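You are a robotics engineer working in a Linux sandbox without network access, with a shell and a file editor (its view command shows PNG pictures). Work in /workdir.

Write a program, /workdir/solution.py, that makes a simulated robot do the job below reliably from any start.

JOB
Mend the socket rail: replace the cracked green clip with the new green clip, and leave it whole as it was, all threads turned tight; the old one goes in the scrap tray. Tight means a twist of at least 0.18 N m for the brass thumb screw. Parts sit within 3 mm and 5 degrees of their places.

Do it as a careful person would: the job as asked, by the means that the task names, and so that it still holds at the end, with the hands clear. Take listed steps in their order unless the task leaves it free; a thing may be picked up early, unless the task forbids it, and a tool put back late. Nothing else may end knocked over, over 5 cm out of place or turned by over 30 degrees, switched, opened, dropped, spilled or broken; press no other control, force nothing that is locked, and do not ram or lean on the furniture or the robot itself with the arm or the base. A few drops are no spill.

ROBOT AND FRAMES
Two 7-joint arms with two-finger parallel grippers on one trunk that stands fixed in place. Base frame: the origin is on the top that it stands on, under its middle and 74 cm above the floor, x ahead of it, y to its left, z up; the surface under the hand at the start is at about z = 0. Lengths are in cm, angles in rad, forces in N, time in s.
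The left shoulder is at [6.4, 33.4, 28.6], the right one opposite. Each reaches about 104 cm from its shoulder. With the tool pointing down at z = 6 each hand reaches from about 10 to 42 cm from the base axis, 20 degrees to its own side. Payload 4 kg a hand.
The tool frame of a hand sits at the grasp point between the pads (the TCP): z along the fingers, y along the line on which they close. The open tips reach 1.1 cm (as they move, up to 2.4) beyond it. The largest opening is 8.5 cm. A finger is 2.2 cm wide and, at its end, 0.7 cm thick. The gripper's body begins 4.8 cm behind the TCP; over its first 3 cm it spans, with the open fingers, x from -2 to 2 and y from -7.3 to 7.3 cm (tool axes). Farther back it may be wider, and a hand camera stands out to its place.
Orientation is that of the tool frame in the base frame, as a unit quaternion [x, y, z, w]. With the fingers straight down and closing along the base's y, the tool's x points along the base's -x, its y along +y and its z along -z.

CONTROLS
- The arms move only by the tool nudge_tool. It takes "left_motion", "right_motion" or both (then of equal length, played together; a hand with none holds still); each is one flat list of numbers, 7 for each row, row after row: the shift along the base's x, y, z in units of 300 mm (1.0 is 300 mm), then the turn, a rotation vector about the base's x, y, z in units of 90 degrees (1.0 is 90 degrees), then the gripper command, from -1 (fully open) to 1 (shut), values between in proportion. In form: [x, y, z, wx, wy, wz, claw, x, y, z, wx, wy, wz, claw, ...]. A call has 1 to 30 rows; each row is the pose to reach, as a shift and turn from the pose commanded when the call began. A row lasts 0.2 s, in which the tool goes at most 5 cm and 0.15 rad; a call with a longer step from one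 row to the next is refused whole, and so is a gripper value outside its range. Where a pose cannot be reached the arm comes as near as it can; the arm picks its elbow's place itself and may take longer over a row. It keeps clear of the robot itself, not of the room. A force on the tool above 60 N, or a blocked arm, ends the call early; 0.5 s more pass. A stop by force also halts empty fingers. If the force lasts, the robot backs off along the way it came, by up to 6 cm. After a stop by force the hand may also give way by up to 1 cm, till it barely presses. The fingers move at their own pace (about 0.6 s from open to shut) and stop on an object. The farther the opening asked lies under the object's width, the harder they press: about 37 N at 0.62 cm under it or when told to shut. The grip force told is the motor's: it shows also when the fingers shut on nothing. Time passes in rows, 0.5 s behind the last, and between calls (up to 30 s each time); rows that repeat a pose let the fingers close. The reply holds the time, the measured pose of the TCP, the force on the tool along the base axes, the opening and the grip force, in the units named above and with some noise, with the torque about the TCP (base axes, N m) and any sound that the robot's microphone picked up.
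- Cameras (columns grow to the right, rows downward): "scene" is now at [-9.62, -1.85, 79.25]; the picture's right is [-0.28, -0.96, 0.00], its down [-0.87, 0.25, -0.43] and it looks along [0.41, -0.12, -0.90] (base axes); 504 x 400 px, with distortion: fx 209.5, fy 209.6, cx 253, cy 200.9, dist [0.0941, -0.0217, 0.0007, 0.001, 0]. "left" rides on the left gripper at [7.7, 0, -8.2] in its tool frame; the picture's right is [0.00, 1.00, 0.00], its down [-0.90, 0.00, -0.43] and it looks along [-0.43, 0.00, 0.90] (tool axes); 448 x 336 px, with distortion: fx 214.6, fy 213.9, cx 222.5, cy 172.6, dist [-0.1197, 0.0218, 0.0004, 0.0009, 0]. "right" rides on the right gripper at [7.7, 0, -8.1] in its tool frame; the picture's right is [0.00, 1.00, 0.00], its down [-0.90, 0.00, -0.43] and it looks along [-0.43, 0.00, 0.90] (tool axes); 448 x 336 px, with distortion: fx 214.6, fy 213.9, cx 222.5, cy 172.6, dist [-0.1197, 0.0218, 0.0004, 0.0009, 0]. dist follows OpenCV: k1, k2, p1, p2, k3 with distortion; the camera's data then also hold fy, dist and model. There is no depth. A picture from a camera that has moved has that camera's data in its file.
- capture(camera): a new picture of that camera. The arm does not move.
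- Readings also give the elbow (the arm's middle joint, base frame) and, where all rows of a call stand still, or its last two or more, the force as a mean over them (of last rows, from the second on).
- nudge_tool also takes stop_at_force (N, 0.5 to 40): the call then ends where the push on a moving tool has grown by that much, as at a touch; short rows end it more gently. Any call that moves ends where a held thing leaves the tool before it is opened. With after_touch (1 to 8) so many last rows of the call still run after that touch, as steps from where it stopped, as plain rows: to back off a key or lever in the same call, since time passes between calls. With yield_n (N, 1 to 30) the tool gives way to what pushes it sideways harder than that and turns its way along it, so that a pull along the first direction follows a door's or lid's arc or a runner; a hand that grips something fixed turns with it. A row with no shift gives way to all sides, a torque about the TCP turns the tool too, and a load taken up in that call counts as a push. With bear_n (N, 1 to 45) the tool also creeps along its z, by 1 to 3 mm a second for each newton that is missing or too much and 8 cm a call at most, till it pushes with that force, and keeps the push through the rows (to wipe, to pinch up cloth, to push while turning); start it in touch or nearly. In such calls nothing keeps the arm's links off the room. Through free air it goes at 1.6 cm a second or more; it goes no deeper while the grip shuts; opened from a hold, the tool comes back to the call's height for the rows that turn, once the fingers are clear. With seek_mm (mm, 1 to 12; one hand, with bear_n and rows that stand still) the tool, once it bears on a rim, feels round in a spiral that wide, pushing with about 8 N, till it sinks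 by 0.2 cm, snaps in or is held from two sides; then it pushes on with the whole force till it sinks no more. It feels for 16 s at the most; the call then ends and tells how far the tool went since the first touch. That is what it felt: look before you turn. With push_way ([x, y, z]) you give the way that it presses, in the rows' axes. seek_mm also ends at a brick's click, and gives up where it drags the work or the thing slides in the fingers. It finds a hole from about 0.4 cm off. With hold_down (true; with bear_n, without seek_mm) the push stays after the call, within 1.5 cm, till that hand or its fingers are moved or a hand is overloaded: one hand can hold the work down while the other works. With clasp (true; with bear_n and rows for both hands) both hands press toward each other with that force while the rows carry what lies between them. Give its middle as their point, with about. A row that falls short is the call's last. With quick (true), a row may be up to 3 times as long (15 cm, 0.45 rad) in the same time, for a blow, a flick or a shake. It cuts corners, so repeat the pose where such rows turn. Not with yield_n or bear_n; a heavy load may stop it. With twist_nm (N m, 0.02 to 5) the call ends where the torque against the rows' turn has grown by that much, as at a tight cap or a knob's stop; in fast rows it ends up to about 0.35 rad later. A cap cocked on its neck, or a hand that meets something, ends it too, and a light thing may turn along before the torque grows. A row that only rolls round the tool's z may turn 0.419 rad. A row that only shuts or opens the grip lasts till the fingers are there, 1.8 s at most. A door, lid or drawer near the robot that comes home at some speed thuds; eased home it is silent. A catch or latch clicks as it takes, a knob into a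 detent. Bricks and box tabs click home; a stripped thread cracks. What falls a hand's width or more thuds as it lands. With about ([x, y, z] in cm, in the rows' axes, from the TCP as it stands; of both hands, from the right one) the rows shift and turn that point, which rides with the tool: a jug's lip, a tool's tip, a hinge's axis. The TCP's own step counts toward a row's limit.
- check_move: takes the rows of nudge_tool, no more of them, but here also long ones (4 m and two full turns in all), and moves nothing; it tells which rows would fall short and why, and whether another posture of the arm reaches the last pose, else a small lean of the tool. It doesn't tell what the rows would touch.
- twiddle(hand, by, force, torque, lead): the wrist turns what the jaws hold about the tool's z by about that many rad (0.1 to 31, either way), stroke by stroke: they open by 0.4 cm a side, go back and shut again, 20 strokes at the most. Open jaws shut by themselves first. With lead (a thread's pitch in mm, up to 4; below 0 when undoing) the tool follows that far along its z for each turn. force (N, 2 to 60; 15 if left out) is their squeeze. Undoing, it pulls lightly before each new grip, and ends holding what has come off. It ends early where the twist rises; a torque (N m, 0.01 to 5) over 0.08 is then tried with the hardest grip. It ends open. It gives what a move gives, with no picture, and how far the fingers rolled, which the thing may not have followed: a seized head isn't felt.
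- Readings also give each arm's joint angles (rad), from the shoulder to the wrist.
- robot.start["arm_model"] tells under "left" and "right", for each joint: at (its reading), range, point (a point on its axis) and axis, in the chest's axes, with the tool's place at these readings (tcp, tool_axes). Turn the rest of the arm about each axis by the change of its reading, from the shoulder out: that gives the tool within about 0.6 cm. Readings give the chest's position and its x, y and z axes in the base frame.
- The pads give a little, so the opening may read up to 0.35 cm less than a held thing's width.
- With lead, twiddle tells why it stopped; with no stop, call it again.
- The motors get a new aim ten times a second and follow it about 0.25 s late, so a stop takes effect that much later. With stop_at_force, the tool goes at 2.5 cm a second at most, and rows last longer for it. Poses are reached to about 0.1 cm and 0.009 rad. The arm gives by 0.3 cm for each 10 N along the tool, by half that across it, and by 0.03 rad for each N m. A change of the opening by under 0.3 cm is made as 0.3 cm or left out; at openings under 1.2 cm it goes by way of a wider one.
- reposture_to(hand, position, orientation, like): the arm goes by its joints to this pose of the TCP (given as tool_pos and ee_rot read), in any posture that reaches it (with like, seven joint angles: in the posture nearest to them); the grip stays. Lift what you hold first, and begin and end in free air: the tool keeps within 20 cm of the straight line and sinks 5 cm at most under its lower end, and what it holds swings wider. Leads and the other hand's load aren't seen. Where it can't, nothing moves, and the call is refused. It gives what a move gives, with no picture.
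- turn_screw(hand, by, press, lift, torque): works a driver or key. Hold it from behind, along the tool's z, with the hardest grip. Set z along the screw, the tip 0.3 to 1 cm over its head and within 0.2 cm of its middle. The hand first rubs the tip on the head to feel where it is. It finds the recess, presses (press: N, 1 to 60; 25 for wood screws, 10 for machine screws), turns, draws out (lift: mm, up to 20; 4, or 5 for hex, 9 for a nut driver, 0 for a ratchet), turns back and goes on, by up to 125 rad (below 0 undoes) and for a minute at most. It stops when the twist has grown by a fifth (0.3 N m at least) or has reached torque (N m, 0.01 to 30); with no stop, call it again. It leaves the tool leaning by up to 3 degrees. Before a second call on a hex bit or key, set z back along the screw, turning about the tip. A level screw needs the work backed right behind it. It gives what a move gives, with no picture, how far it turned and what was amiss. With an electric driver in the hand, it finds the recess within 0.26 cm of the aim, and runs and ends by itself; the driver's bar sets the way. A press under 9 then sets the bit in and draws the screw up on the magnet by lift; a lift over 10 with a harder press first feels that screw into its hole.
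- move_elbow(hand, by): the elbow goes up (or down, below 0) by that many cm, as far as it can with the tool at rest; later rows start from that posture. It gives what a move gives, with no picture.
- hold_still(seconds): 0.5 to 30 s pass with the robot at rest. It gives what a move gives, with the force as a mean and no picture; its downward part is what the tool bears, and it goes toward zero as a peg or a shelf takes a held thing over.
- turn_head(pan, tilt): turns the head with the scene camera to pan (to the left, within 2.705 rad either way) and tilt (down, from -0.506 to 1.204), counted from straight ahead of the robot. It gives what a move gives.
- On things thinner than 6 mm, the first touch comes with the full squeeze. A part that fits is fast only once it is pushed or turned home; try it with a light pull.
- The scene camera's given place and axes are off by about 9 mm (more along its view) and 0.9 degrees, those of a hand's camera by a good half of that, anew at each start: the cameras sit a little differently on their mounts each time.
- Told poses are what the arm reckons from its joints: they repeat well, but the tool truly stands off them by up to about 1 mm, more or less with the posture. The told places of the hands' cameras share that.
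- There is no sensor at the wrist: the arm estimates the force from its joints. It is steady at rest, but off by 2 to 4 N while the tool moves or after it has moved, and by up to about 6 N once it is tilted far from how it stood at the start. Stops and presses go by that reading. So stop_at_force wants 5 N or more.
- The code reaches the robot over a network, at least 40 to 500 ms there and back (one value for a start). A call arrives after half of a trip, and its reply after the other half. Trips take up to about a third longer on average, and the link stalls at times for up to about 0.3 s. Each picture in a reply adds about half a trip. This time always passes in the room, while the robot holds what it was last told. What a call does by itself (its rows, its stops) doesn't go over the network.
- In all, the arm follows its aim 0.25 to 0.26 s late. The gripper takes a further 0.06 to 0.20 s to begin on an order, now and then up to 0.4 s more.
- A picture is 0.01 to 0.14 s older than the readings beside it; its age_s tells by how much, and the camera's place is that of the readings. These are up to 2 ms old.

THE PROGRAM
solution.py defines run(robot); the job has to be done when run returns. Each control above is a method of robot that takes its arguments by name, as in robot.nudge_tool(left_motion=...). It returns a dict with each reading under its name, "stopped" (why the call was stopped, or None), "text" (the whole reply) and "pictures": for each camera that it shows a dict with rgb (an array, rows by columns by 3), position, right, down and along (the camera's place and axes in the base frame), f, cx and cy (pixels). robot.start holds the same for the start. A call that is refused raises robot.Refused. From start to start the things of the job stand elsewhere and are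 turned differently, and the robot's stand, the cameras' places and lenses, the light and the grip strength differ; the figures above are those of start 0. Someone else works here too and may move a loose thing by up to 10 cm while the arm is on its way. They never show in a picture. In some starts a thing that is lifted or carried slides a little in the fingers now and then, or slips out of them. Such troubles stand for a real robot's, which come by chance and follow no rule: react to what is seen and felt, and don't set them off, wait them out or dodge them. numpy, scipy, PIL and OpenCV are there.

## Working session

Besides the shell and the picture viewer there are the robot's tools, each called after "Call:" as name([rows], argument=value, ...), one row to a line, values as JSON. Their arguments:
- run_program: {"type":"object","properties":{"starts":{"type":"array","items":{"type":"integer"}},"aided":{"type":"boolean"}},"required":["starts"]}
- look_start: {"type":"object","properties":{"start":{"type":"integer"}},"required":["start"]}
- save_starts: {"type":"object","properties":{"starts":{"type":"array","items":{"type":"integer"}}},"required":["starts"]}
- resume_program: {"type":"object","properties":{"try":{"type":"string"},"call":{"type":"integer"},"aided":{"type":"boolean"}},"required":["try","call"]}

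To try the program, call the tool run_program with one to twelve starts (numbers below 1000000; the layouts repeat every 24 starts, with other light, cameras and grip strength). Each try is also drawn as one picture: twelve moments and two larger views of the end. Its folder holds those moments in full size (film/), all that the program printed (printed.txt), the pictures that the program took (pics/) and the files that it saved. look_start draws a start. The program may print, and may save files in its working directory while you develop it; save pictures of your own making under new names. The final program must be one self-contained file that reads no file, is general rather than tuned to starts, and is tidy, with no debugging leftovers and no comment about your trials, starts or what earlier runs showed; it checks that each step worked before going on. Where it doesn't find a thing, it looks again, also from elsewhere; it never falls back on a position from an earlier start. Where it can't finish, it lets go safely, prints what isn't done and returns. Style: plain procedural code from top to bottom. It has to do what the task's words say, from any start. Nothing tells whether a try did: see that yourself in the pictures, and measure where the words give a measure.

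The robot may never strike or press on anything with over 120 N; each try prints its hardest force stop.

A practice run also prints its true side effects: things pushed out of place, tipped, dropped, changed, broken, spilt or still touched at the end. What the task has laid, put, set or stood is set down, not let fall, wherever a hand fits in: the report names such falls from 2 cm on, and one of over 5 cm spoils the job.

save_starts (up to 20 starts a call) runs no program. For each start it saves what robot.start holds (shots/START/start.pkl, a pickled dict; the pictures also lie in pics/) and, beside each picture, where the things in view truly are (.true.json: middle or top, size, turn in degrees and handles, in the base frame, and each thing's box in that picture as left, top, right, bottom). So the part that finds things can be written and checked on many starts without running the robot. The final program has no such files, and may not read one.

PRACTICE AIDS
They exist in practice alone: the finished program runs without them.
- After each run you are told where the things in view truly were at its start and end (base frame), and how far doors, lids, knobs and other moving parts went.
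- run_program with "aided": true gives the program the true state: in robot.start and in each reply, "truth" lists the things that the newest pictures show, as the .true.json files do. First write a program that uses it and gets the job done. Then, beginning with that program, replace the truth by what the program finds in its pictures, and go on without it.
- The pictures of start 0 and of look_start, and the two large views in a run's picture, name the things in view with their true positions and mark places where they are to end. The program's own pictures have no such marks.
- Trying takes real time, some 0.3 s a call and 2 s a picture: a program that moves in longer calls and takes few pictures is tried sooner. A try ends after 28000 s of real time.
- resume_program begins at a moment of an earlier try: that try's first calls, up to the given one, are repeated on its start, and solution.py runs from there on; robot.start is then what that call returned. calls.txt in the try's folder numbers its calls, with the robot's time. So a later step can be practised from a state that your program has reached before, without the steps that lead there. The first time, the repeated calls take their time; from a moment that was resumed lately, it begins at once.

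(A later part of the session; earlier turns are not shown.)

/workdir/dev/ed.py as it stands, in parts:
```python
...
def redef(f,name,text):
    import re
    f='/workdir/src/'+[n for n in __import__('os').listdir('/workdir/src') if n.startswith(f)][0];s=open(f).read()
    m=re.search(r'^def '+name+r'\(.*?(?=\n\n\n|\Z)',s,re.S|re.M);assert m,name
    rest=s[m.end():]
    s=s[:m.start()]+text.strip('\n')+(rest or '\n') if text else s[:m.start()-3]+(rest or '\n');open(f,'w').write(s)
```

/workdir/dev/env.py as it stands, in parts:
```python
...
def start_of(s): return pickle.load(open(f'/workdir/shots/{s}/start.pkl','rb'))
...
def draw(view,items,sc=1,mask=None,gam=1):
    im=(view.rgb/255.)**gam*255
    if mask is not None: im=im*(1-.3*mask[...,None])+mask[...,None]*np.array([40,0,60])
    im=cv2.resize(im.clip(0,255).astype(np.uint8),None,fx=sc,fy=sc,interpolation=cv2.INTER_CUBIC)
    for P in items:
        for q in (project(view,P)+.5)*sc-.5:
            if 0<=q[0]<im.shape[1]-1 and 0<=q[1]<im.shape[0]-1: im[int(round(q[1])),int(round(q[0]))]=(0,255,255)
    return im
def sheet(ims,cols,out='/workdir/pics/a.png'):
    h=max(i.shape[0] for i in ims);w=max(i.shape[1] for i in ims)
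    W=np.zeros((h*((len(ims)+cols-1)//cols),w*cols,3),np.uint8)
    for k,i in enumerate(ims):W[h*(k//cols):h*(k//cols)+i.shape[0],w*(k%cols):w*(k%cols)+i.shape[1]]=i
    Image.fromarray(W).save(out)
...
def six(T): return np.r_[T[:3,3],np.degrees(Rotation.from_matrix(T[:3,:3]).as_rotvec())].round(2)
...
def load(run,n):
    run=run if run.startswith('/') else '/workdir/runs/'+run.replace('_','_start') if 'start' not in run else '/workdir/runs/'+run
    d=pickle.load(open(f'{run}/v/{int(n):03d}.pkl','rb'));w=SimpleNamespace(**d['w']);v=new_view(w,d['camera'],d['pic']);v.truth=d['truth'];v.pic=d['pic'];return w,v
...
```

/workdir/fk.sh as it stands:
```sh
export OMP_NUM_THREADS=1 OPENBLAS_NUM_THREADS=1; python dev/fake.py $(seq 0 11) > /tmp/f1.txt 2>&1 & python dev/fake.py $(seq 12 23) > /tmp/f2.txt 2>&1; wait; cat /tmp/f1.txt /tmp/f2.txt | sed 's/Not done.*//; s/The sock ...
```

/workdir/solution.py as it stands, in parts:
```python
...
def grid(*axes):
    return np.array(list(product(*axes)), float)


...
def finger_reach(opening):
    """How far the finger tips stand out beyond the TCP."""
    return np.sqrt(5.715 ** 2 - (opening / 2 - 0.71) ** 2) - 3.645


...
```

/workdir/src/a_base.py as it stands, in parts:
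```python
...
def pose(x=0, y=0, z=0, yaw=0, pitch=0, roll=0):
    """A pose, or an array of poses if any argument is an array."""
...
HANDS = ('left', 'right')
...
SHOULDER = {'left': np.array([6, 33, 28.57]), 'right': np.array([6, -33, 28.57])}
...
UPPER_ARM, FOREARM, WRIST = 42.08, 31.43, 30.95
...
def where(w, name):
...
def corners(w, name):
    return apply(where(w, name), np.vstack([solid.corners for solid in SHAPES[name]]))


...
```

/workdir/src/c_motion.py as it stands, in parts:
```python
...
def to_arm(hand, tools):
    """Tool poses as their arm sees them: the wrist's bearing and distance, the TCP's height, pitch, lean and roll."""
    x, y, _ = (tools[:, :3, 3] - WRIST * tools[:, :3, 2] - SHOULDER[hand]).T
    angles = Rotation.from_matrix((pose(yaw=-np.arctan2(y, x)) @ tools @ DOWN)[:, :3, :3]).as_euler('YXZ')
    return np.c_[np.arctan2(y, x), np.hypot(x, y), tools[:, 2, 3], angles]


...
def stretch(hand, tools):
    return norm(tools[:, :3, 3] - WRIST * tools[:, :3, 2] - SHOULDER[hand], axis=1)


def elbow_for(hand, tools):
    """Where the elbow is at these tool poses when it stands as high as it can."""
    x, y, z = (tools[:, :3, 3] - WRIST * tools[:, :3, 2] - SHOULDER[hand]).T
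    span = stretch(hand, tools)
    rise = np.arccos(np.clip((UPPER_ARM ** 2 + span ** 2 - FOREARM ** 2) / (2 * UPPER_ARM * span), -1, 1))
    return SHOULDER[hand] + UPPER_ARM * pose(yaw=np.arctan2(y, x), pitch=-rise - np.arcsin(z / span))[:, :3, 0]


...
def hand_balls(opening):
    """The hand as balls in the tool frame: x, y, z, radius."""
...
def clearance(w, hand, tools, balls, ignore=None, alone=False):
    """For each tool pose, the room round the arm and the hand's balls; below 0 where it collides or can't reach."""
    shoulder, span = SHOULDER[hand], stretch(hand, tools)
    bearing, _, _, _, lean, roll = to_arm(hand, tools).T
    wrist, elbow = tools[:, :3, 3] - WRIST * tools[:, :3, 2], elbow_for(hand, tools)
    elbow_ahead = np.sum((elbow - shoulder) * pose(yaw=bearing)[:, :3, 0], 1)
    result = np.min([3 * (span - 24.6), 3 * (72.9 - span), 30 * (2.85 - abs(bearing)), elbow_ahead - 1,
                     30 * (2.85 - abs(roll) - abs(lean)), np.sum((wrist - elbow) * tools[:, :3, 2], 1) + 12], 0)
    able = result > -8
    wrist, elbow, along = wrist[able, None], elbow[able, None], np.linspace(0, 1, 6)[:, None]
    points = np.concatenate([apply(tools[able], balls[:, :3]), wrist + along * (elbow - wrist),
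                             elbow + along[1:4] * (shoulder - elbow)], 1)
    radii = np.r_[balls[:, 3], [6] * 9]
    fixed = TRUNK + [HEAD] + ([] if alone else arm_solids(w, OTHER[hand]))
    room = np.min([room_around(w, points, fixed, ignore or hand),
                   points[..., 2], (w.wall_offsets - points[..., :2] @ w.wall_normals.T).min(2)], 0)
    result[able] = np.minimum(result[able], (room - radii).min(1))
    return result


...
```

View /workdir/runs/055_start9/film.png

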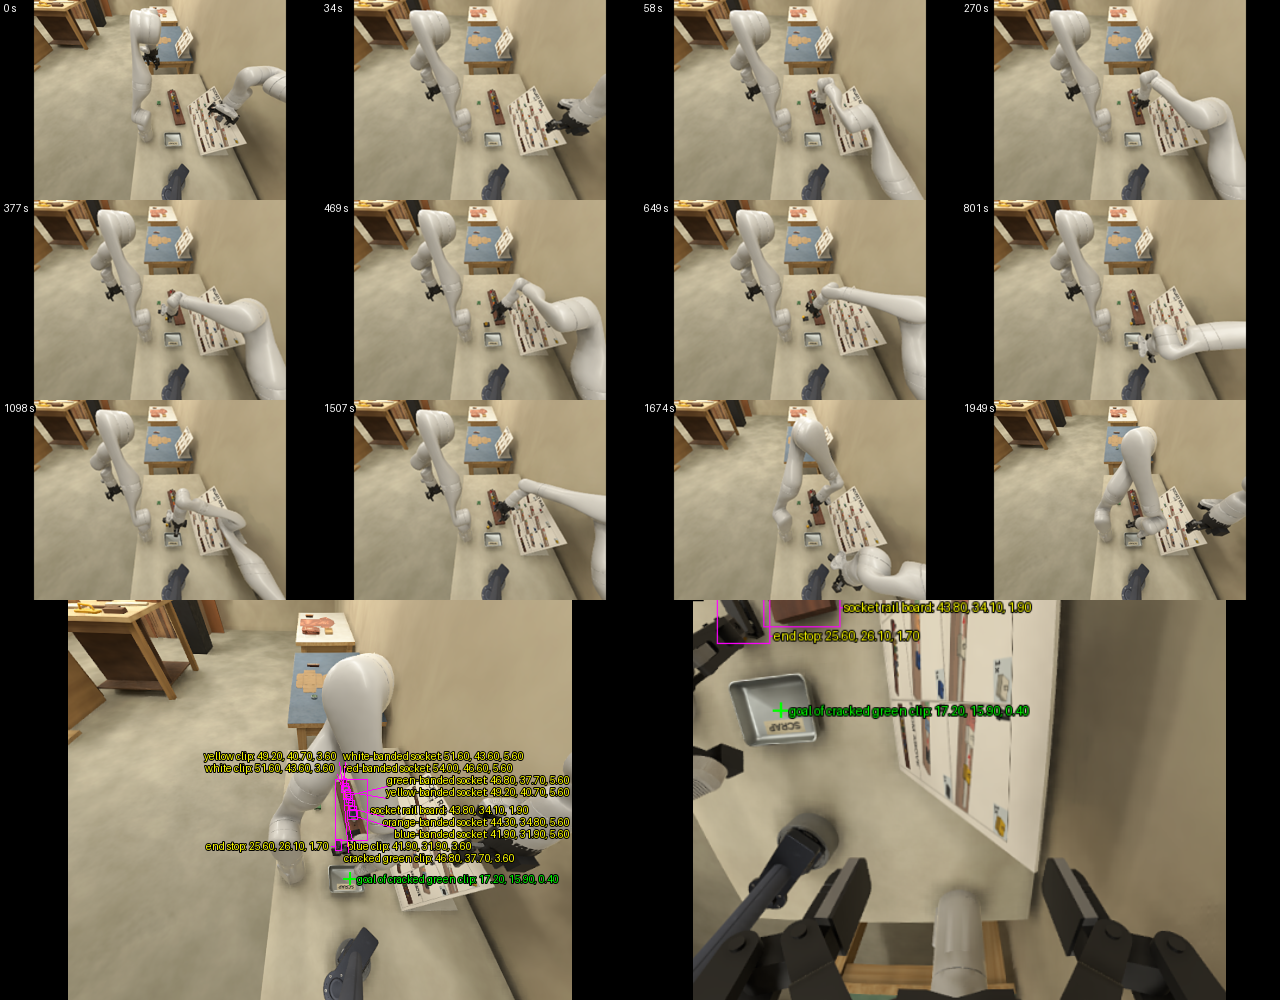

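```bash
cd /workdir; sed -n '286,294p' runs/055_start9/log.txt | cut -c1-700; sed -n '254,258p' runs/055_start9/calls.txt | cut -c1-400; ls runs/055_start9/film; cat dev/env.py | head -60
```

```text
 651.0    #251 move_ r travel/raise_elbow [29.03, 29.05, 10.69] f [0.2, 2.0, -0.6] w 6.37 0.1 sw-21 q7 1.88  
 653.3    #252 nudge r travel/travel [32.17, 29.21, 12.5] f [-1.0, 1.3, -0.4] w 6.37 0.0 sw-42 q7 1.49  
 654.2    #253 move_ r travel/raise_elbow [32.18, 29.21, 12.53] f [-1.2, 1.1, -0.4] w 6.37 0.1 sw-42 q7 1.49  !! ['right hand out of reach, approached as far as the arm can: row 1']
 655.9    #254 nudge r travel/set_jaws [32.17, 29.21, 12.53] f [-1.4, 1.3, -0.2] w 8.53 0.1 sw-42 q7 1.49  
 658.3    #256 nudge r travel/travel [25.33, 17.38, 18.35] f [-0.7, -0.1, -1.7] w 8.53 0.1 sw-52 q7 1.69 STOP stopped in row 7 (right hand): the arm was blocked; the commanded pose is now the measured one !! ['the right upper arm leant on something, up to 48 N', 'hardest press of base, trunk or arm so far: 37 N', 'stops so far: 1', 'stopped in row 7 (right hand): the arm was blocked; the commanded pose is now the measured one']
 658.3 SHORT [2.128, 0.032]
 659.9    #257 move_ r travel/raise_elbow [25.35, 17.45, 18.32] f [-0.3, 1.9, -0.5] w 8.53 0.1 sw-32 q7 1.95  !! ['right hand out of reach, approached as far as the arm can: row 1', 'hardest press of base, trunk or arm so far: 37 N', 'stops so far: 1']
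 661.6    #258 nudge r travel/travel [20.73, 13.09, 19.05] f [-1.5, 1.9, 0.3] w 8.53 0.0 sw-42 q7 1.97 STOP stopped in row 5 (right hand): the arm was blocked (upper arm on something outside); the commanded pose is now the measured one !! ['the right upper arm leant on something, up to 26 N', 'hardest press of base, trunk or arm so far: 37 N', 'stops so far: 2', 'stopped in row 5 (right hand): the arm was blocked (upper arm on something outside); the commanded pose is now the measured one']
 661.6 SHORT [7.898, 0.302]
254 655.9 s nudge_tool
255 656.1 s capture
256 658.3 s nudge_tool
257 659.9 s move_elbow
258 661.6 s nudge_tool
00_0s.png
01_34s.png
02_58s.png
03_270s.png
04_377s.png
05_469s.png
06_649s.png
07_801s.png
08_1098s.png
09_1507s.png
10_1674s.png
11_1949s.png
import sys,pickle,json,time,glob
from PIL import Image
for f in sorted(glob.glob('/workdir/src/[a-y]*.py')): exec(compile(open(f).read(),f,'exec'))
def world(start):
    return SimpleNamespace(told=start,on={},at={},trim={c:np.eye(4) for c in HANDS+('scene',)})
def start_of(s): return pickle.load(open(f'/workdir/shots/{s}/start.pkl','rb'))
def truth_of(s): return {t['name']:t for t in json.load(open(f'/workdir/shots/{s}/pics/000_scene.true.json'))['things']}
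def draw(view,items,sc=1,mask=None,gam=1):
    im=(view.rgb/255.)**gam*255
    if mask is not None: im=im*(1-.3*mask[...,None])+mask[...,None]*np.array([40,0,60])
    im=cv2.resize(im.clip(0,255).astype(np.uint8),None,fx=sc,fy=sc,interpolation=cv2.INTER_CUBIC)
    for P in items:
        for q in (project(view,P)+.5)*sc-.5:
            if 0<=q[0]<im.shape[1]-1 and 0<=q[1]<im.shape[0]-1: im[int(round(q[1])),int(round(q[0]))]=(0,255,255)
    return im
def sheet(ims,cols,out='/workdir/pics/a.png'):
    h=max(i.shape[0] for i in ims);w=max(i.shape[1] for i in ims)
    W=np.zeros((h*((len(ims)+cols-1)//cols),w*cols,3),np.uint8)
    for k,i in enumerate(ims):W[h*(k//cols):h*(k//cols)+i.shape[0],w*(k%cols):w*(k%cols)+i.shape[1]]=i
    Image.fromarray(W).save(out)
def xyz(T): return None if T is None else [round(float(v),2) for v in (*T[:3,3],np.degrees(yaw_of(T)))]
def six(T): return np.r_[T[:3,3],np.degrees(Rotation.from_matrix(T[:3,:3]).as_rotvec())].round(2)
np.set_printoptions(suppress=True,linewidth=170)
def load(run,n):
    run=run if run.startswith('/') else '/workdir/runs/'+run.replace('_','_start') if 'start' not in run else '/workdir/runs/'+run
    d=pickle.load(open(f'{run}/v/{int(n):03d}.pkl','rb'));w=SimpleNamespace(**d['w']);v=new_view(w,d['camera'],d['pic']);v.truth=d['truth'];v.pic=d['pic'];return w,v
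def zoom(w,v,name,P,size=760,radius=3,pad=14,both=True):
    pts=apply(P,outline(w,v,name,P));px=project(v,pts[:,0]);ok=(px>0).all(1)&(px<v.rgb.shape[1::-1]).all(1)
    lo=np.maximum(px[ok].min(0)-pad,0).astype(int);hi=np.minimum(px[ok].max(0)+pad,v.rgb.shape[1::-1]).astype(int);sc=max(1,int(size/(hi-lo).max()))
    t=tint(v,COLOUR_OF[name]);e,_,sh,fo=edges(v,t,hidden(w,v,name),pts,radius)[:4];out=[]
    for im in ((v.rgb/255)**.75*255,np.dstack([t*200]*3))[:1+both]:
        im=cv2.resize(im[lo[1]:hi[1],lo[0]:hi[0]].astype(np.uint8),None,fx=sc,fy=sc,interpolation=cv2.INTER_CUBIC)
        for Q,c in ((px[sh],(0,255,255)),(e[fo&sh],(255,0,255))):
            for q in (Q-lo+.5)*sc-.5: cv2.circle(im,(int(round(q[0])),int(round(q[1]))),1,c,-1)
        out.append(im)
    return out
```

```bash
cd /workdir; cat > /tmp/j.py <<'E'
exec(open('/workdir/dev/env.py').read())
s=start_of(9); m=s['arm_model']['right']; print(m.keys() if isinstance(m,dict) else m)
for j in m['joints']: print(j)
def swing(told,h):
    T = where(SimpleNamespace(told=told), h); a = T[:3, 3] - WRIST * T[:3, 2] - SHOULDER[h]; a /= norm(a)
    e = np.array(told[h + '_elbow']) - SHOULDER[h]; s = np.cross([0, 0, 1], a); s /= norm(s)
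    return np.degrees(np.arctan2(e @ s, e @ np.cross(a, s)))
last=None
for f in sorted(glob.glob('runs/055_start9/v/*.pkl')):
    d=pickle.load(open(f,'rb'));t=d['w']['told']
    if 200<d['call']<470 and t['t']!=last:
        last=t['t'];T=where(SimpleNamespace(told=t),'right')
        e=np.array(t['right_elbow'])
        print(d['call'],np.round(t['right_joint angles'],2),'sw%.0f'%swing(t,'right'),e.round(0),'arm',to_arm('right',T[None])[0].round(2),'span %.1f'%stretch('right',T[None])[0],'wall %.0f'%(d['w']['wall_offsets']-e[:2]@d['w']['wall_normals'].T).min())
print(d['w']['wall_offsets'],d['w']['wall_normals'])
E
python /tmp/j.py
```

```text
dict_keys(['at', 'range', 'point', 'axis', 'slides', 'tcp', 'tool_axes'])Traceback (most recent call last):
  File "/tmp/j.py", line 3, in <module>
    for j in m['joints']: print(j)
             ~^^^^^^^^^^
KeyError: 'joints'
```

```bash
cd /workdir; sed -i "s/^for j in m\['joints'\]: print(j)/print(m['range'])/" /tmp/j.py; python /tmp/j.py | cut -c1-200
```

```text
dict_keys(['at', 'range', 'point', 'axis', 'slides', 'tcp', 'tool_axes'])
[[-3.05433, 3.05433], [-2.19911, 2.19911], [-3.05433, 3.05433], [0.03491, 2.53073], [-3.05433, 3.05433], [-2.04204, 2.04204], [-3.05433, 3.05433]]
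204 [ 1.39  1.01  0.31  1.18 -0.31  0.99 -0.16] sw13 [13.  2. 51.] arm [ 1.25 61.5   2.53 -0.01  0.   -0.36] span 61.7 wall 30
217 [ 1.1   0.13  0.41  1.69 -0.05  1.33  0.07] sw3 [  9. -28.  70.] arm [ 0.75 36.14 31.85  0.    0.    0.  ] span 49.8 wall 10
220 [ 1.1   0.13  0.41  1.69 -0.05  1.33  0.07] sw3 [  9. -28.  70.] arm [ 0.75 36.14 31.84  0.    0.    0.  ] span 49.8 wall 10
223 [ 1.1   0.13  0.41  1.69 -0.05  1.33  0.07] sw3 [  9. -28.  70.] arm [ 0.75 36.11 31.85  0.   -0.   -0.  ] span 49.8 wall 10
226 [ 1.1   0.13  0.41  1.69 -0.05  1.33  0.07] sw3 [  9. -28.  70.] arm [ 0.75 36.14 31.85  0.    0.    0.  ] span 49.8 wall 10
235 [1.34 0.99 0.05 0.98 0.17 1.22 1.26] sw0 [15.  1. 52.] arm [ 1.32 64.18  8.89  0.05 -0.2   1.31] span 65.1 wall 28
239 [1.33 1.06 0.07 1.03 0.15 1.11 1.26] sw2 [15.  3. 49.] arm [ 1.3  64.05  3.01  0.05 -0.19  1.32] span 64.2 wall 28
245 [ 1.37  1.   -0.15  1.83 -0.8  -0.79  0.39] sw-9 [14.  2. 51.] arm [ 1.48 45.1   3.96 -0.87 -0.48 -0.37] span 45.6 wall 29
255 [ 0.74  1.18 -0.75  0.74 -2.95 -1.33  1.49] sw-42 [35. -8. 45.] arm [ 0.95 67.38 12.53  0.06  0.5  -1.46] span 68.3 wall 7
266 [ 0.72  0.21 -0.88  2.27 -2.92 -0.75  2.89] sw-12 [ 13. -28.  70.] arm [ 1.49 25.98 16.02  0.    0.01  0.01] span 31.8 wall 8
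270 [ 0.72  0.21 -0.88  2.27 -2.92 -0.75  2.89] sw-12 [ 13. -28.  70.] arm [ 1.49 25.98 16.02  0.    0.01  0.01] span 31.8 wall 8
272 [ 0.72  0.21 -0.88  2.27 -2.92 -0.75  2.89] sw-12 [ 13. -28.  70.] arm [ 1.49 25.98 16.02  0.    0.01  0.01] span 31.8 wall 8
281 [ 1.12  1.16 -0.5   0.7  -2.68 -1.36  0.99] sw-29 [23.  1. 46.] arm [ 1.26 68.16  8.51  0.01 -0.01 -1.97] span 69.0 wall 22
285 [ 1.1   1.23 -0.52  0.75 -2.63 -1.25  1.02] sw-30 [24.  2. 43.] arm [ 1.26 68.19  2.44  0.    0.   -1.91] span 68.4 wall 22
292 [ 1.    1.04 -0.24  0.97 -2.92 -1.15  2.82] sw-14 [26. -3. 50.] arm [ 1.09 64.6   6.41 -0.    0.   -0.2 ] span 65.2 wall 17
298 [ 0.86  1.07 -0.67  0.91 -2.54 -1.32  2.64] sw-35 [31. -6. 49.] arm [ 1.09 64.71 10.66  0.    0.   -0.21] span 66.0 wall 12
302 [ 1.    1.   -0.25  0.91 -2.92 -1.25  2.81] sw-14 [26. -4. 51.] arm [ 1.09 64.77 10.74  0.    0.   -0.22] span 66.1 wall 17
306 [ 0.87  1.13 -0.58  0.96 -2.58 -1.19  2.62] sw-32 [31. -4. 47.] arm [ 1.09 64.77  4.74  0.   -0.   -0.23] span 65.2 wall 13
325 [ 0.74  0.21 -0.87  2.27 -2.91 -0.75  2.87] sw-11 [ 13. -28.  70.] arm [ 1.5  25.96 16.   -0.   -0.   -0.  ] span 31.8 wall 8
328 [ 0.74  0.21 -0.87  2.27 -2.91 -0.75  2.87] sw-11 [ 13. -28.  70.] arm [ 1.5  25.97 16.   -0.   -0.   -0.  ] span 31.8 wall 8
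331 [ 0.74  0.21 -0.87  2.27 -2.91 -0.75  2.87] sw-11 [ 13. -28.  70.] arm [ 1.5  25.96 16.   -0.   -0.   -0.  ] span 31.8 wall 8
351 [ 0.71  0.21 -0.89  2.27 -2.9  -0.75  2.88] sw-12 [ 13. -28.  70.] arm [ 1.5  25.96 15.96  0.    0.    0.  ] span 31.8 wall 8
372 [ 1.13  1.   -0.36  1.01 -2.68 -1.25  1.06] sw-20 [22. -1. 51.] arm [ 1.28 63.44  8.93  0.05 -0.13 -1.86] span 64.4 wall 21
376 [ 1.11  1.07 -0.36  1.07 -2.64 -1.13  1.02] sw-20 [23. -0. 49.] arm [ 1.26 62.99  3.    0.05 -0.13 -1.85] span 63.2 wall 21
382 [ 0.65  1.1  -0.7   1.31 -3.04 -0.79  1.39] sw-36 [ 36. -11.  48.] arm [ 0.98 58.18  4.73 -0.06  0.54 -1.69] span 58.2 wall 4
389 [ 0.61  1.03 -0.7   1.13 -3.05 -1.13  1.55] sw-35 [ 36. -13.  51.] arm [ 0.91 61.11 12.29  0.08  0.5  -1.42] span 62.1 wall 3
402 [ 0.74  0.21 -0.87  2.27 -2.9  -0.75  2.87] sw-12 [ 13. -28.  70.] arm [ 1.5  26.09 16.    0.    0.   -0.  ] span 31.9 wall 8
406 [ 0.74  0.21 -0.87  2.27 -2.9  -0.75  2.87] sw-12 [ 13. -28.  70.] arm [ 1.5  26.09 16.    0.    0.   -0.  ] span 31.9 wall 8
424 [ 0.74  0.21 -0.86  2.27 -2.91 -0.74  2.88] sw-11 [ 12. -28.  70.] arm [ 1.5  25.94 15.94 -0.    0.   -0.  ] span 31.8 wall 8
441 [ 1.24  1.   -0.28  1.   -2.7  -1.27  1.04] sw-16 [18.  0. 51.] arm [ 1.36 63.82  8.85  0.07 -0.19 -1.9 ] span 64.7 wall 25
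445 [ 1.22  1.07 -0.28  1.06 -2.66 -1.15  1.  ] sw-16 [19.  1. 49.] arm [ 1.34 63.37  3.08  0.06 -0.19 -1.9 ] span 63.5 wall 25
451 [ 0.64  1.1  -0.7   1.31 -3.04 -0.78  1.39] sw-36 [ 36. -11.  48.] arm [ 0.98 58.17  4.72 -0.06  0.54 -1.69] span 58.2 wall 4
467 [ 0.72  0.21 -0.9   2.27 -2.88 -0.75  2.84] sw-12 [ 13. -28.  70.] arm [ 1.51 25.96 15.96 -0.   -0.01 -0.01] span 31.8 wall 8
[42.43840961 41.54014877 39.74008532 37.08810538 43.93412332 51.37299187 57.44356019] [[ 0.25523832 -0.96687817]
 [ 0.41210289 -0.91113732]
 [ 0.55754663 -0.83014562]
 [ 0.68753878 -0.72614766]
 [ 0.79847681 -0.60202557]
 [ 0.88728621 -0.46121923]
 [ 0.95150578 -0.30763087]]
```

```bash
cd /workdir; cat > /tmp/j2.py <<'E'
exec(open('/workdir/dev/env.py').read())
import os
def bend(h,T):
    T=T[None];wr=T[:,:3,3]-WRIST*T[:,:3,2];f=(wr-elbow_for(h,T))/FOREARM
    s=pose(yaw=to_arm(h,T)[:,0])[:,:3,1]
    return float(np.sum(np.cross(s,f)*T[:,:3,2]))
for r in sorted(glob.glob('runs/0[3-5]*')):
    fs=sorted(glob.glob(r+'/v/*.pkl'))
    if not fs: continue
    mb=9;m5=0;m6=9;seen=set()
    for f in fs:
        t=pickle.load(open(f,'rb'))['w']['told']
        for h in HANDS:
            q=t[h+'_joint angles'];mb=min(mb,bend(h,where(SimpleNamespace(told=t),h)));m5=max(m5,abs(q[4]));m6=min(m6,q[5])
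    if mb<0.25 or m5>1.3: print(r[5:],'bend %.2f q5 %.2f q6 %.2f'%(mb,m5,m6),end=' | ')
E
python /tmp/j2.py; cat dev/fake.py | head -80
```

```text
030_start360 bend -0.11 q5 0.73 q6 -0.13 | 030_start362 bend 0.23 q5 0.47 q6 0.24 | 030_start368 bend -0.39 q5 2.97 q6 -1.64 | 030_start370 bend 0.20 q5 0.47 q6 0.20 | 030_start372 bend 0.19 q5 0.95 q6 0.19 | 030_start375 bend 0.15 q5 0.59 q6 0.18 | 030_start376 bend 0.23 q5 0.53 q6 0.25 | 030_start380 bend 0.18 q5 0.77 q6 0.18 | 032_start368 bend -0.29 q5 0.96 q6 -0.29 | 033_start368 bend -0.28 q5 1.41 q6 -0.27 | 034_start368 bend -0.58 q5 1.35 q6 -0.64 | 035_start368 bend -0.57 q5 1.04 q6 -0.62 | 036_start119 bend 0.14 q5 1.31 q6 0.38 | 038_start119 bend -0.23 q5 1.97 q6 0.42 | 040_start500 bend -0.64 q5 1.03 q6 -0.86 | 045_start516 bend 0.18 q5 0.75 q6 0.19 | 046_start115 bend 0.22 q5 0.85 q6 0.22 | 046_start372 bend 0.18 q5 0.80 q6 0.19 | 046_start500 bend 0.17 q5 0.90 q6 0.17 | 046_start516 bend 0.19 q5 0.75 q6 0.19 | 052_start2 bend -0.26 q5 3.08 q6 -1.91 | 052_start5 bend -0.52 q5 3.08 q6 -1.92 | 053_start1 bend 0.11 q5 1.34 q6 0.39 | 053_start14 bend -0.34 q5 3.08 q6 -1.91 | 053_start20 bend 0.07 q5 1.32 q6 0.19 | 053_start9 bend -0.56 q5 1.98 q6 -0.84 | 054_start1 bend -0.01 q5 1.58 q6 0.27 | 054_start11 bend -0.14 q5 3.08 q6 -2.05 | 054_start14 bend -0.10 q5 3.06 q6 -1.19 | 054_start18 bend -0.30 q5 1.38 q6 -0.51 | 054_start7 bend -0.67 q5 1.04 q6 -1.10 | 055_start0 bend -0.82 q5 0.98 q6 -1.00 | 055_start2 bend -0.05 q5 1.63 q6 0.20 | 055_start3 bend 0.14 q5 1.22 q6 0.43 | 055_start6 bend -0.43 q5 1.93 q6 -0.46 | 055_start9 bend -0.51 q5 3.06 q6 -1.72 | # kinematic dry run of the planning, without pictures or physics
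exec(open('/workdir/dev/env.py').read())
import os
C=pickle.load(open('/workdir/dev/coarse.pkl','rb'));L=pickle.load(open('/workdir/dev/layouts.pkl','rb'))
class Fake:
    class Refused(Exception):pass
    def __init__(s,n):s.start=start_of(n);s.st=dict(s.start);s.st['stopped']=None;s.t=0
    def nudge_tool(s,**k):
        for h in HANDS:
            if h+'_motion' in k:
                r=np.reshape(k[h+'_motion'],(-1,7));R=Rotation.from_rotvec(np.r_[[[0,0,0]],r[:,3:6]]*np.pi/2)
                assert len(r)<=30 and norm(np.diff(np.r_[[[0,0,0]],r[:,:3]],axis=0),axis=1).max()*30<=5 and (R[1:]*R[:-1].inv()).magnitude().max()<=.15 and abs(r[:,6]).max()<=1
                s.st[h+'_tool_pos']=s.st[h+'_tool_pos']+r[-1,:3]*30;s.st[h+'_ee_rot']=(R[-1]*Rotation.from_quat(s.st[h+'_ee_rot'])).as_quat()
                o=(1-r[-1,6])*4.25;s.st[h+'_gripper_width']=3.4 if abs(o-2.87)<.005 else o+.9*(o<3);s.st[h+'_grip_force']=30*(o<3);s.t+=len(r)*.2+.8
                T=where(SimpleNamespace(told=s.st),h);W=T[:3,3]-WRIST*T[:3,2]-SHOULDER[h];d=norm(W);e=np.arcsin(W[2]/d)+np.arccos(min(1,(UPPER_ARM**2+d*d-FOREARM**2)/2/UPPER_ARM/d))
                s.st[h+'_elbow']=SHOULDER[h]+UPPER_ARM*np.r_[W[:2]/norm(W[:2])*np.cos(e),np.sin(e)]
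        return dict(s.st)
    def twiddle(s,hand,by,**k):
        s.st[hand+'_gripper_width']=2.6 if by<0 else 3.4;s.st[hand+'_grip_force']=20*(by<0)
        if by<0:s.st[hand+'_tool_pos']=s.st[hand+'_tool_pos']+[0,0,.9]
        s.thr=getattr(s,'thr',0);d=max(min(by,31-s.thr),0);s.thr+=d;return dict(s.st,stopped='come off' if by<0 else 'torque' if d<by else None,**{'fingers rolled':d})
    def capture(s,camera):return s.start
def capture(w,c):return SimpleNamespace(eye=np.eye(4),camera=c)
def calibrate(*a):return True
def tint(*a):return np.zeros((2,2))
def project(v,P):return P[...,:2]*0
def spot(w,v,n,around,spread):return TRUE[n]
def fit(w,v,n,g,*a,**k):return g,1
_take=take
def take(w,n,*a,**k):
    r=_take(w,n,*a,**k)
    if r is None:LOG.append(n[:3]+':NONE')
    else:
        G=inv(w.at[n]);LOG.append('%s:%s%d/%d'%(n[:3],r.hand[0].upper(),round(np.degrees(yaw_of(G))),round(np.degrees(np.arcsin(G[2,0])))))
    return r
_route=route
def route(w,h,a,b,balls):
    r=_route(w,h,a,b,balls)
    if r is None:LOG.append('NOROUTE-'+sys._getframe(2).f_code.co_name)
    elif riders(w,h) and sys._getframe(1).f_code.co_name=='travel':
        n=[k for k in w.on if w.on[k]==h][0];p=(inv(where(w,'board'))@b@w.at[n])[:2,3];LOG.append('(z%.0f>%.0f,%.0f)'%(r[:,2].max()-a[2,3]+where(w,n)[2,3],*p))
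    return r
if __name__=='__main__':
  for s in map(int,sys.argv[1:]):
    l=L[s%24];rg=np.random.default_rng(s);TRUE=dict(board=pose(*l['c'],0,l['yaw']),new=pose(*l['clip'],0,l['clipyaw']));D=TRUE['board']@inv(C[s%24]['board']);TRUE['leaflet']=D@C[s%24]['leaflet'];TRUE['tray']=D@C[s%24].get('tray',pose(*l['tray'],0,-.8))
    if s>=24:
        SHAKE=float(os.environ.get('SHAKE',1));B=TRUE['board'];M=B@pose(*rg.uniform(-SHAKE,SHAKE,2),0,rg.uniform(-.03,.03)*SHAKE)@inv(B);TRUE={k:M@v for k,v in TRUE.items()}
        CLIPSHAKE=float(os.environ.get('CLIPSHAKE',0));ww=SimpleNamespace(on={k:'table' for k in TRUE},at=TRUE)
        for _ in range(200):
            P=TRUE['new']@pose(*rg.uniform(-CLIPSHAKE,CLIPSHAKE,2),0,rg.uniform(-.07,.07)*CLIPSHAKE)
            if room_around(ww,P[None,:3,3]+(0,0,1),TRUNK,'new')[0]>5:TRUE['new']=P;break
    LOG=[];r=Fake(s%24);t=time.time();print(s,end=' ');run(r);print('   ',TRUE['new'][:2,3].round(),round(np.degrees(yaw_of(TRUE['new']))),*LOG,'sim',round(r.t),'cpu',round(time.time()-t),flush=True)
```

```bash
cd /workdir; cp -r src dev/src_055; cat dev/ed.py; cat fs.sh; bash fk.sh > /tmp/before.txt; python - <<'E'
s=open('src/c_motion.py').read()
old="""    elbow_ahead = np.sum((elbow - shoulder) * pose(yaw=bearing)[:, :3, 0], 1)
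    result = np.min([3 * (span - 24.6), 3 * (72.9 - span), 30 * (2.85 - abs(bearing)), elbow_ahead - 1,
                     30 * (2.85 - abs(roll) - abs(lean)), np.sum((wrist - elbow) * tools[:, :3, 2], 1) + 12], 0)
"""
new="""    ahead, aside = pose(yaw=bearing)[:, :3, :2].transpose(2, 0, 1)
    forearm, fingers = wrist - elbow, tools[:, :3, 2]
    bend = np.arctan2(np.sum(np.cross(forearm, fingers) * aside, 1), np.sum(forearm * fingers, 1))
    # A wrist that is bent back past straight may flip over, and then it holds the elbow out to the side.
    play = np.min([2.85 - abs(bearing), 2.85 - abs(roll) - abs(lean), 1.96 - bend, bend + 0.08], 0)
    result = np.min([3 * (span - 24.6), 3 * (72.9 - span), 30 * play, np.sum((elbow - shoulder) * ahead, 1) - 1], 0)
"""
assert old in s
open('src/c_motion.py','w').write(s.replace(old,new))
E
bash fk.sh > /tmp/after.txt; grep -c mended /tmp/f1.txt /tmp/f2.txt; diff <(sed 's/ sim.*//' /tmp/before.txt) <(sed 's/ sim.*//' /tmp/after.txt)
```

```text
def sub(f,*pairs):
    f='/workdir/src/'+[n for n in __import__('os').listdir('/workdir/src') if n.startswith(f)][0];s=open(f).read()
    for a,b in zip(pairs[::2],pairs[1::2]):
        assert s.count(a)==1,(s.count(a),a);s=s.replace(a,b)
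    open(f,'w').write(s)
def redef(f,name,text):
    import re
    f='/workdir/src/'+[n for n in __import__('os').listdir('/workdir/src') if n.startswith(f)][0];s=open(f).read()
    m=re.search(r'^def '+name+r'\(.*?(?=\n\n\n|\Z)',s,re.S|re.M);assert m,name
    rest=s[m.end():]
    s=s[:m.start()]+text.strip('\n')+(rest or '\n') if text else s[:m.start()-3]+(rest or '\n');open(f,'w').write(s)
# shaken layouts: fs.sh SHAKE first last
export OMP_NUM_THREADS=1 OPENBLAS_NUM_THREADS=1 SHAKE=$1; shift
python dev/fake.py $(echo "$@" | tr ' ' '\n' | awk 'NR%2') > /tmp/s1.txt 2>&1 & python dev/fake.py $(echo "$@" | tr ' ' '\n' | awk '!(NR%2)') > /tmp/s2.txt 2>&1; wait
cat /tmp/s1.txt /tmp/s2.txt | sed 's/Not done.*//' | paste - - | grep -v mended | awk '{print $1%24 ":", $0}' | cut -c1-420; cat /tmp/s1.txt /tmp/s2.txt | grep -c mended
/tmp/f1.txt:12
/tmp/f2.txt:12
1c1
< 0 	    [ -3. -18.] -61 scr:L0/0 sto:L0/0 (z4>15,9) blu:L0/0 ora:L0/0 cra:L0/0 new:L0/0 (z7>6,9) gre:L0/0 (z6>6,9) cra:L0/34 (z7>35,11) new:L0/0 (z5>10,0) new:L0/0 ora:L0/0 blu:L0/0 sto:L0/0 (z4>13,0) scr:L0/0
---
> 0 	    [ -3. -18.] -61 scr:L0/0 sto:L0/0 (z4>15,9) blu:L0/0 ora:L0/0 cra:L0/0 new:L0/0 (z7>6,9) gre:L0/0 (z6>6,9) cra:R180/-34 (z6>35,11) new:L0/0 (z5>10,0) new:L0/0 ora:L0/0 blu:L0/0 sto:L0/0 (z4>13,0) scr:L0/0
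```

```bash
cd /workdir; time CLIPSHAKE=9 bash fs.sh 0.5 $(seq 24 71)
```

```text
48
real	4m9.662s
user	8m10.268s
sys	0m0.494s
```

```bash
cd /workdir; grep -n -E "LIE|STOP |approach" runs/055_start13/log.txt | tail -22 | cut -c1-210; tail -8 runs/055_start13/log.txt | cut -c1-200; ls runs/055_start13/v | tail -1
```

```text
238: 544.5    #205 nudge r take/approach [21.21, 20.17, 8.37] f [0.4, -0.6, -1.8] w 3.95 0.1 sw-14 q7 1.74  
242: 549.8    #209 nudge r take/approach [23.17, 19.81, 7.74] f [-2.0, 0.2, 0.4] w 3.95 0.0 sw-12 q7 2.10  
243: 552.7    #210 nudge r take/approach [20.95, 20.39, 4.09] f [-3.0, 1.6, 0.7] w 3.95 0.3 sw-12 q7 2.13 STOP stopped in row 11 (right hand): the force on the tool changed by as much as was asked; the commande
245: 554.1    #211 nudge r take/approach [23.21, 19.83, 7.67] f [-1.4, -0.4, -1.5] w 3.95 0.1 sw-11 q7 2.09  
248: 557.8    #214 nudge r take/approach [22.19, 20.16, 8.23] f [-1.6, 0.0, 1.2] w 3.95 0.1 sw-7 q7 2.01  
249: 561.0    #215 nudge r take/approach [20.52, 20.52, 4.1] f [-1.8, -0.1, 0.7] w 3.95 0.1 sw-8 q7 2.02 STOP stopped in row 13 (right hand): the force on the tool changed by as much as was asked; the commanded
251: 562.4    #216 nudge r take/approach [22.22, 19.96, 8.05] f [-2.3, 1.7, -0.4] w 3.95 0.1 sw-8 q7 2.00  
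255: 566.0    #219 nudge r take/approach [21.22, 20.27, 8.32] f [-1.7, 2.2, 0.1] w 3.95 0.0 sw-5 q7 1.88  
256: 569.0    #220 nudge r take/approach [20.15, 20.55, 4.09] f [0.3, 1.4, 1.5] w 3.95 0.0 sw-4 q7 1.90 STOP stopped in row 11 (right hand): the force on the tool changed by as much as was asked; the commanded 
258: 570.4    #221 nudge r take/approach [21.23, 20.24, 8.34] f [-0.6, -0.5, -0.9] w 3.95 0.0 sw-4 q7 1.88  
261: 574.3    #224 nudge r take/approach [23.19, 19.82, 7.76] f [-2.5, 0.2, -0.3] w 3.95 0.0 sw-12 q7 2.10  
262: 577.3    #225 nudge r take/approach [21.0, 20.46, 4.11] f [-1.0, 0.2, 2.2] w 3.95 0.6 sw-12 q7 2.11 STOP stopped in row 12 (right hand): the force on the tool changed by as much as was asked; the commanded
264: 578.8    #226 nudge r take/approach [23.22, 19.79, 7.77] f [-2.1, 0.0, -0.7] w 3.95 0.0 sw-11 q7 2.10  
271: 590.9    #233 nudge r take/approach [22.08, 20.15, 8.22] f [-1.3, 0.4, -0.1] w 3.95 0.0 sw12 q7 -0.91  
272: 593.9    #234 nudge r take/approach [20.51, 20.55, 4.09] f [-2.1, -1.4, 0.6] w 3.95 0.0 sw11 q7 -0.88 STOP stopped in row 12 (right hand): the force on the tool changed by as much as was asked; the command
274: 595.3    #235 nudge r take/approach [22.12, 19.97, 8.14] f [-1.3, -0.3, -1.5] w 3.95 0.0 sw12 q7 -0.92  
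278: 599.0    #238 nudge r take/approach [21.09, 20.29, 8.33] f [-3.1, 0.3, 1.0] w 3.95 0.0 sw14 q7 -1.02  
279: 602.0    #239 nudge r take/approach [20.13, 20.62, 4.05] f [0.0, 0.7, -0.2] w 3.95 1.1 sw14 q7 -1.00 STOP stopped in row 11 (right hand): the force on the tool changed by as much as was asked; the commande
281: 603.4    #240 nudge r take/approach [21.09, 20.22, 8.38] f [-1.3, -1.0, -0.4] w 3.95 0.1 sw14 q7 -1.03  
284: 607.2    #243 nudge r take/approach [23.08, 19.9, 7.82] f [-0.9, 0.5, 0.8] w 3.95 0.0 sw8 q7 -0.85  
285: 610.3    #244 nudge r take/approach [20.94, 20.49, 4.08] f [-1.1, 1.0, 1.6] w 3.95 0.2 sw7 q7 -0.82 STOP stopped in row 12 (right hand): the force on the tool changed by as much as was asked; the commanded
287: 611.7    #245 nudge r take/approach [23.12, 19.7, 7.77] f [-1.4, 0.0, -0.7] w 3.95 0.0 sw8 q7 -0.84  
 606.0   see v45 r board ok [0.98] at [35.36, 29.92, 0.0] y-119.7 ERR [0.16, -0.08] dz 0.00 dyaw 0.3 tilt 0
 607.2    #243 nudge r take/approach [23.08, 19.9, 7.82] f [-0.9, 0.5, 0.8] w 3.95 0.0 sw8 q7 -0.85  
 610.3    #244 nudge r take/approach [20.94, 20.49, 4.08] f [-1.1, 1.0, 1.6] w 3.95 0.2 sw7 q7 -0.82 STOP stopped in row 12 (right hand): the force on the tool changed by as much as was asked; the com
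 610.3 SHORT [1.664, 0.004]
 611.7    #245 nudge r take/approach [23.12, 19.7, 7.77] f [-1.4, 0.0, -0.7] w 3.95 0.0 sw8 q7 -0.84  
 611.7 off [0.214, 0.004]
 613.6    #246 nudge r withdraw/set_jaws [23.11, 19.71, 7.77] f [-1.7, -1.2, -1.2] w 5.24 0.0 sw8 q7 -0.85  
 615.2    #247 nudge r let_go/withdraw [26.0, 19.19, 13.0] f [-0.7, -1.6, 0.0] w 5.24 0.2 sw8 q7 -0.89  
045.pkl
```

```bash
cd /workdir; grep -n -E "LIE" runs/055_start13/log.txt | tail -4 | cut -c1-210; cat > /tmp/k.py <<'E'
exec(open('/workdir/dev/env.py').read())
w,v=load('055_13',45)
for k in ('brass thumb screw','end stop','scrap tray'): print(k,v.truth.get(k))
print(six(where(w,'screw')),six(where(w,'tray')),w.on['screw'])
sheet([draw(v,[corners(w,'screw'),corners(w,'tray'),corners(w,'stop')],2)],1)
E
python /tmp/k.py | cut -c1-300
```

```text
133: 357.6 LIE v20 stop score 0.015 [23.54, 20.53, 1.55] lean 89 yaw -111 TRUE ([23.7, 20.7, 1.7], 90, -111.0)
173: 440.5 LIE v27 stop score 0.068 [22.52, 24.51, 0.73] lean 179 yaw -80 TRUE ([22.4, 24.5, 0.8], 0, 99.0)
182: 462.0 LIE v31 screw score 0.059 [21.62, 20.22, 1.26] lean 89 yaw -102 TRUE ([21.6, 20.3, 1.3], 90, 74.0)
brass thumb screw {'name': 'brass thumb screw', 'centre': [21.4, 19.9, 1.3], 'size': [2.6, 2.6, 4.4], 'yaw': 77.0, 'tilt': 90, 'foot_top_z': [-0.3, 2.9]}
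end stop {'name': 'end stop', 'centre': [21.6, 25.2, 0.8], 'size': [5.0, 3.4, 1.6], 'yaw': 99.0, 'tilt': 0, 'foot_top_z': [0.0, 1.6]}
scrap tray None
[ 23.75  19.75   1.3   -9.61 -89.58  -9.62] [ 14.49   9.79   0.     0.     0.   -72.88] table
```

View /workdir/pics/a.png

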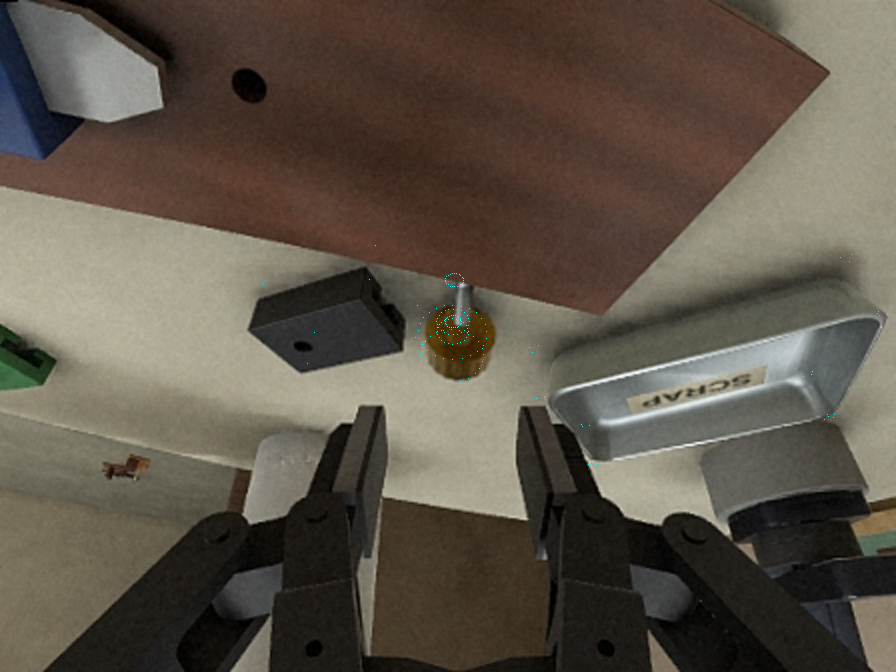

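```bash
cd /workdir; cat >> /tmp/k.py <<'E'
print('stop',six(where(w,'stop')),w.on['stop'])
T=where(w,'right')@pose(z=6);print(six(T),clearance(w,'right',T[None],hand_balls(3.9),'screw',True))
E
python /tmp/k.py | tail -2| cut -c1-300; sed -n '183,216p' runs/055_start13/log.txt | cut -c1-170
```

```text
stop [ 22.52  24.49   0.     0.     0.   100.32] table
[  20.13   20.6     2.59 -169.88   17.5    45.25] [0.07120179]
 462.0 CARRY screw
 462.0 approach screw None
 467.0    #160 nudge l travel/set_jaws [24.94, 24.15, 13.66] f [0.1, 0.0, -0.2] w 3.95 0.1 sw3 q7 0.00  
 469.2    #161 nudge l travel/travel [23.0, 19.94, 7.75] f [-0.6, -0.2, 0.4] w 3.95 0.1 sw5 q7 -0.20  
 469.2   see v32 l board ok [0.99] at [35.23, 29.84, 0.0] y-119.7 ERR [0.03, -0.16] dz 0.00 dyaw 0.3 tilt 0
 470.5    #163 nudge l take/approach [23.09, 19.85, 7.9] f [-1.8, 0.2, -0.3] w 3.95 0.0 sw5 q7 -0.21  
 473.5    #164 nudge l take/approach [20.97, 20.39, 4.09] f [0.7, -0.3, -0.1] w 3.95 0.1 sw5 q7 -0.20 STOP stopped in row 12 (left hand): the force on the tool changed by
 473.5 SHORT [1.693, 0.005]
 474.9    #165 nudge l take/approach [23.07, 19.91, 7.8] f [-0.8, -0.1, 0.3] w 3.95 0.1 sw5 q7 -0.21  
 477.4    #166 nudge l travel/travel [23.11, 19.79, 7.78] f [-0.3, 0.3, 1.0] w 3.95 0.0 sw5 q7 -0.21  
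 477.4   see v33 l board ok [0.99] at [35.23, 29.83, 0.0] y-119.8 ERR [0.03, -0.17] dz 0.00 dyaw 0.2 tilt 0
 478.7    #168 nudge l take/approach [23.04, 19.93, 7.88] f [0.0, 0.6, 0.8] w 3.95 0.1 sw5 q7 -0.21  
 481.7    #169 nudge l take/approach [21.03, 20.38, 4.08] f [0.3, -0.7, 0.8] w 3.95 0.0 sw5 q7 -0.20 STOP stopped in row 12 (left hand): the force on the tool changed by 
 481.7 SHORT [1.715, 0.004]
 483.1    #170 nudge l take/approach [22.96, 19.97, 7.87] f [-0.2, -0.6, -1.0] w 3.95 0.1 sw5 q7 -0.20  
 485.9    #171 nudge l travel/travel [27.48, 38.44, 7.88] f [-0.6, -0.9, -0.7] w 3.95 0.1 sw-3 q7 -0.03  
 488.1    #172 nudge l travel/travel [20.9, 56.31, 10.98] f [1.1, -0.7, 0.0] w 3.95 0.0 sw-9 q7 0.14  
 490.3    #173 nudge l travel/travel [8.59, 68.83, 15.92] f [2.0, -0.6, -0.5] w 3.95 0.0 sw-11 q7 0.27  
 492.2    #174 nudge r travel/set_jaws [32.32, -8.49, 32.0] f [-1.0, 0.5, 0.9] w 3.95 0.0 sw-1 q7 0.01  
 494.4    #175 nudge r travel/travel [27.99, 9.01, 17.7] f [0.0, -1.3, 0.7] w 3.95 0.0 sw-1 q7 -0.65  
 496.5    #176 nudge r travel/travel [22.12, 20.11, 8.19] f [-1.8, -0.4, -0.3] w 3.95 0.0 sw-1 q7 -1.06  
 496.5   see v34 r board ok [0.99] at [35.38, 29.94, 0.0] y-119.7 ERR [0.18, -0.06] dz 0.00 dyaw 0.3 tilt 0
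 497.8    #178 nudge r take/approach [22.13, 20.11, 8.2] f [-1.8, -0.4, -0.2] w 3.95 0.1 sw-1 q7 -1.06  
 500.8    #179 nudge r take/approach [20.42, 20.46, 4.09] f [-1.4, 0.6, 1.2] w 3.95 0.2 sw-1 q7 -1.05 STOP stopped in row 12 (right hand): the force on the tool changed b
 500.8 SHORT [1.562, 0.012]
 502.2    #180 nudge r take/approach [22.16, 20.05, 8.17] f [-0.7, 0.3, -0.4] w 3.95 0.0 sw-1 q7 -1.06  
 504.6    #181 nudge r travel/travel [21.12, 20.36, 8.38] f [0.4, -1.3, 0.5] w 3.95 0.0 sw2 q7 -1.18  
 504.6   see v35 r board ok [1.0] at [35.36, 29.95, 0.0] y-119.7 ERR [0.16, -0.05] dz 0.00 dyaw 0.3 tilt 0
 505.9    #183 nudge r take/approach [21.12, 20.36, 8.38] f [0.4, -1.1, 0.4] w 3.95 0.0 sw2 q7 -1.18  
 508.9    #184 nudge r take/approach [20.09, 20.66, 4.06] f [-1.9, 0.7, 2.2] w 3.95 0.1 sw2 q7 -1.18 STOP stopped in row 12 (right hand): the force on the tool changed by
 508.9 SHORT [1.558, 0.009]
 510.4    #185 nudge r take/approach [21.09, 20.2, 8.3] f [-0.5, 0.2, -0.4] w 3.95 0.1 sw2 q7 -1.19  
 510.4 off [0.159, 0.005]
 513.0    #186 nudge r travel/travel [23.11, 19.86, 7.9] f [-1.9, 0.0, 0.5] w 3.95 0.0 sw-4 q7 -0.97  
```

```bash
cd /workdir; tail -3 runs/055_start9/solution.py; python - <<'E'
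import sys; sys.path.insert(0,'dev')
from ed import *
redef('c','hand_balls','''
def hand_balls(opening):
    """The hand as balls in the tool frame: x, y, z, radius."""
    y, z = opening / 2, finger_reach(opening)
    side = np.vstack([grid((-0.8, 0.8), [y + 0.35], (z - 0.3, z - 1.4), [0.35]), (0, y + 0.7, z - 1.6, 0.8),
                      (0, y + 0.7, z - 3, 0.9), grid((-1.2, 1.2), [y + 0.6], [z - 4.7], [0.9]),
                      (0, y + 2, z - 5.6, 1.4), (0, 5.2, -8, 1.8), (5.5, 2.5, -17, 3)])
    middle = [(0, 0, -10.5, 4.3), (0, 0, -15, 4.6), (0, 0, -20, 4.6), (0, 0, -25, 4.8), (7.7, 0, -9.5, 2.5),
              (6, 0, -12.5, 2.5)]
    return np.vstack([side, side * (1, -1, 1, 1), middle])
''')
E
bash fk.sh > /tmp/after2.txt; grep -c mended /tmp/f1.txt /tmp/f2.txt; diff <(sed 's/ sim.*//' /tmp/after.txt) <(sed 's/ sim.*//' /tmp/after2.txt)
```

```text
_R=np.random.default_rng();DROPS={}
def _arm(w): DROPS['stop']=[(_R.uniform(12,18),np.sign((inv(where(w,'board'))@free_places(w,'stop',on_rail(w,17)[:3,3])[0][0])[1,3])*_R.uniform(3.2,5.6))];_log('DROPPED at',_r(DROPS['stop']))
STEPS[2:]=[('a',_arm),STEPS[2],('a',_arm),STEPS[8],('a',_arm),STEPS[2],('a',_arm),STEPS[8]]
/tmp/f1.txt:12
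/tmp/f2.txt:12
```

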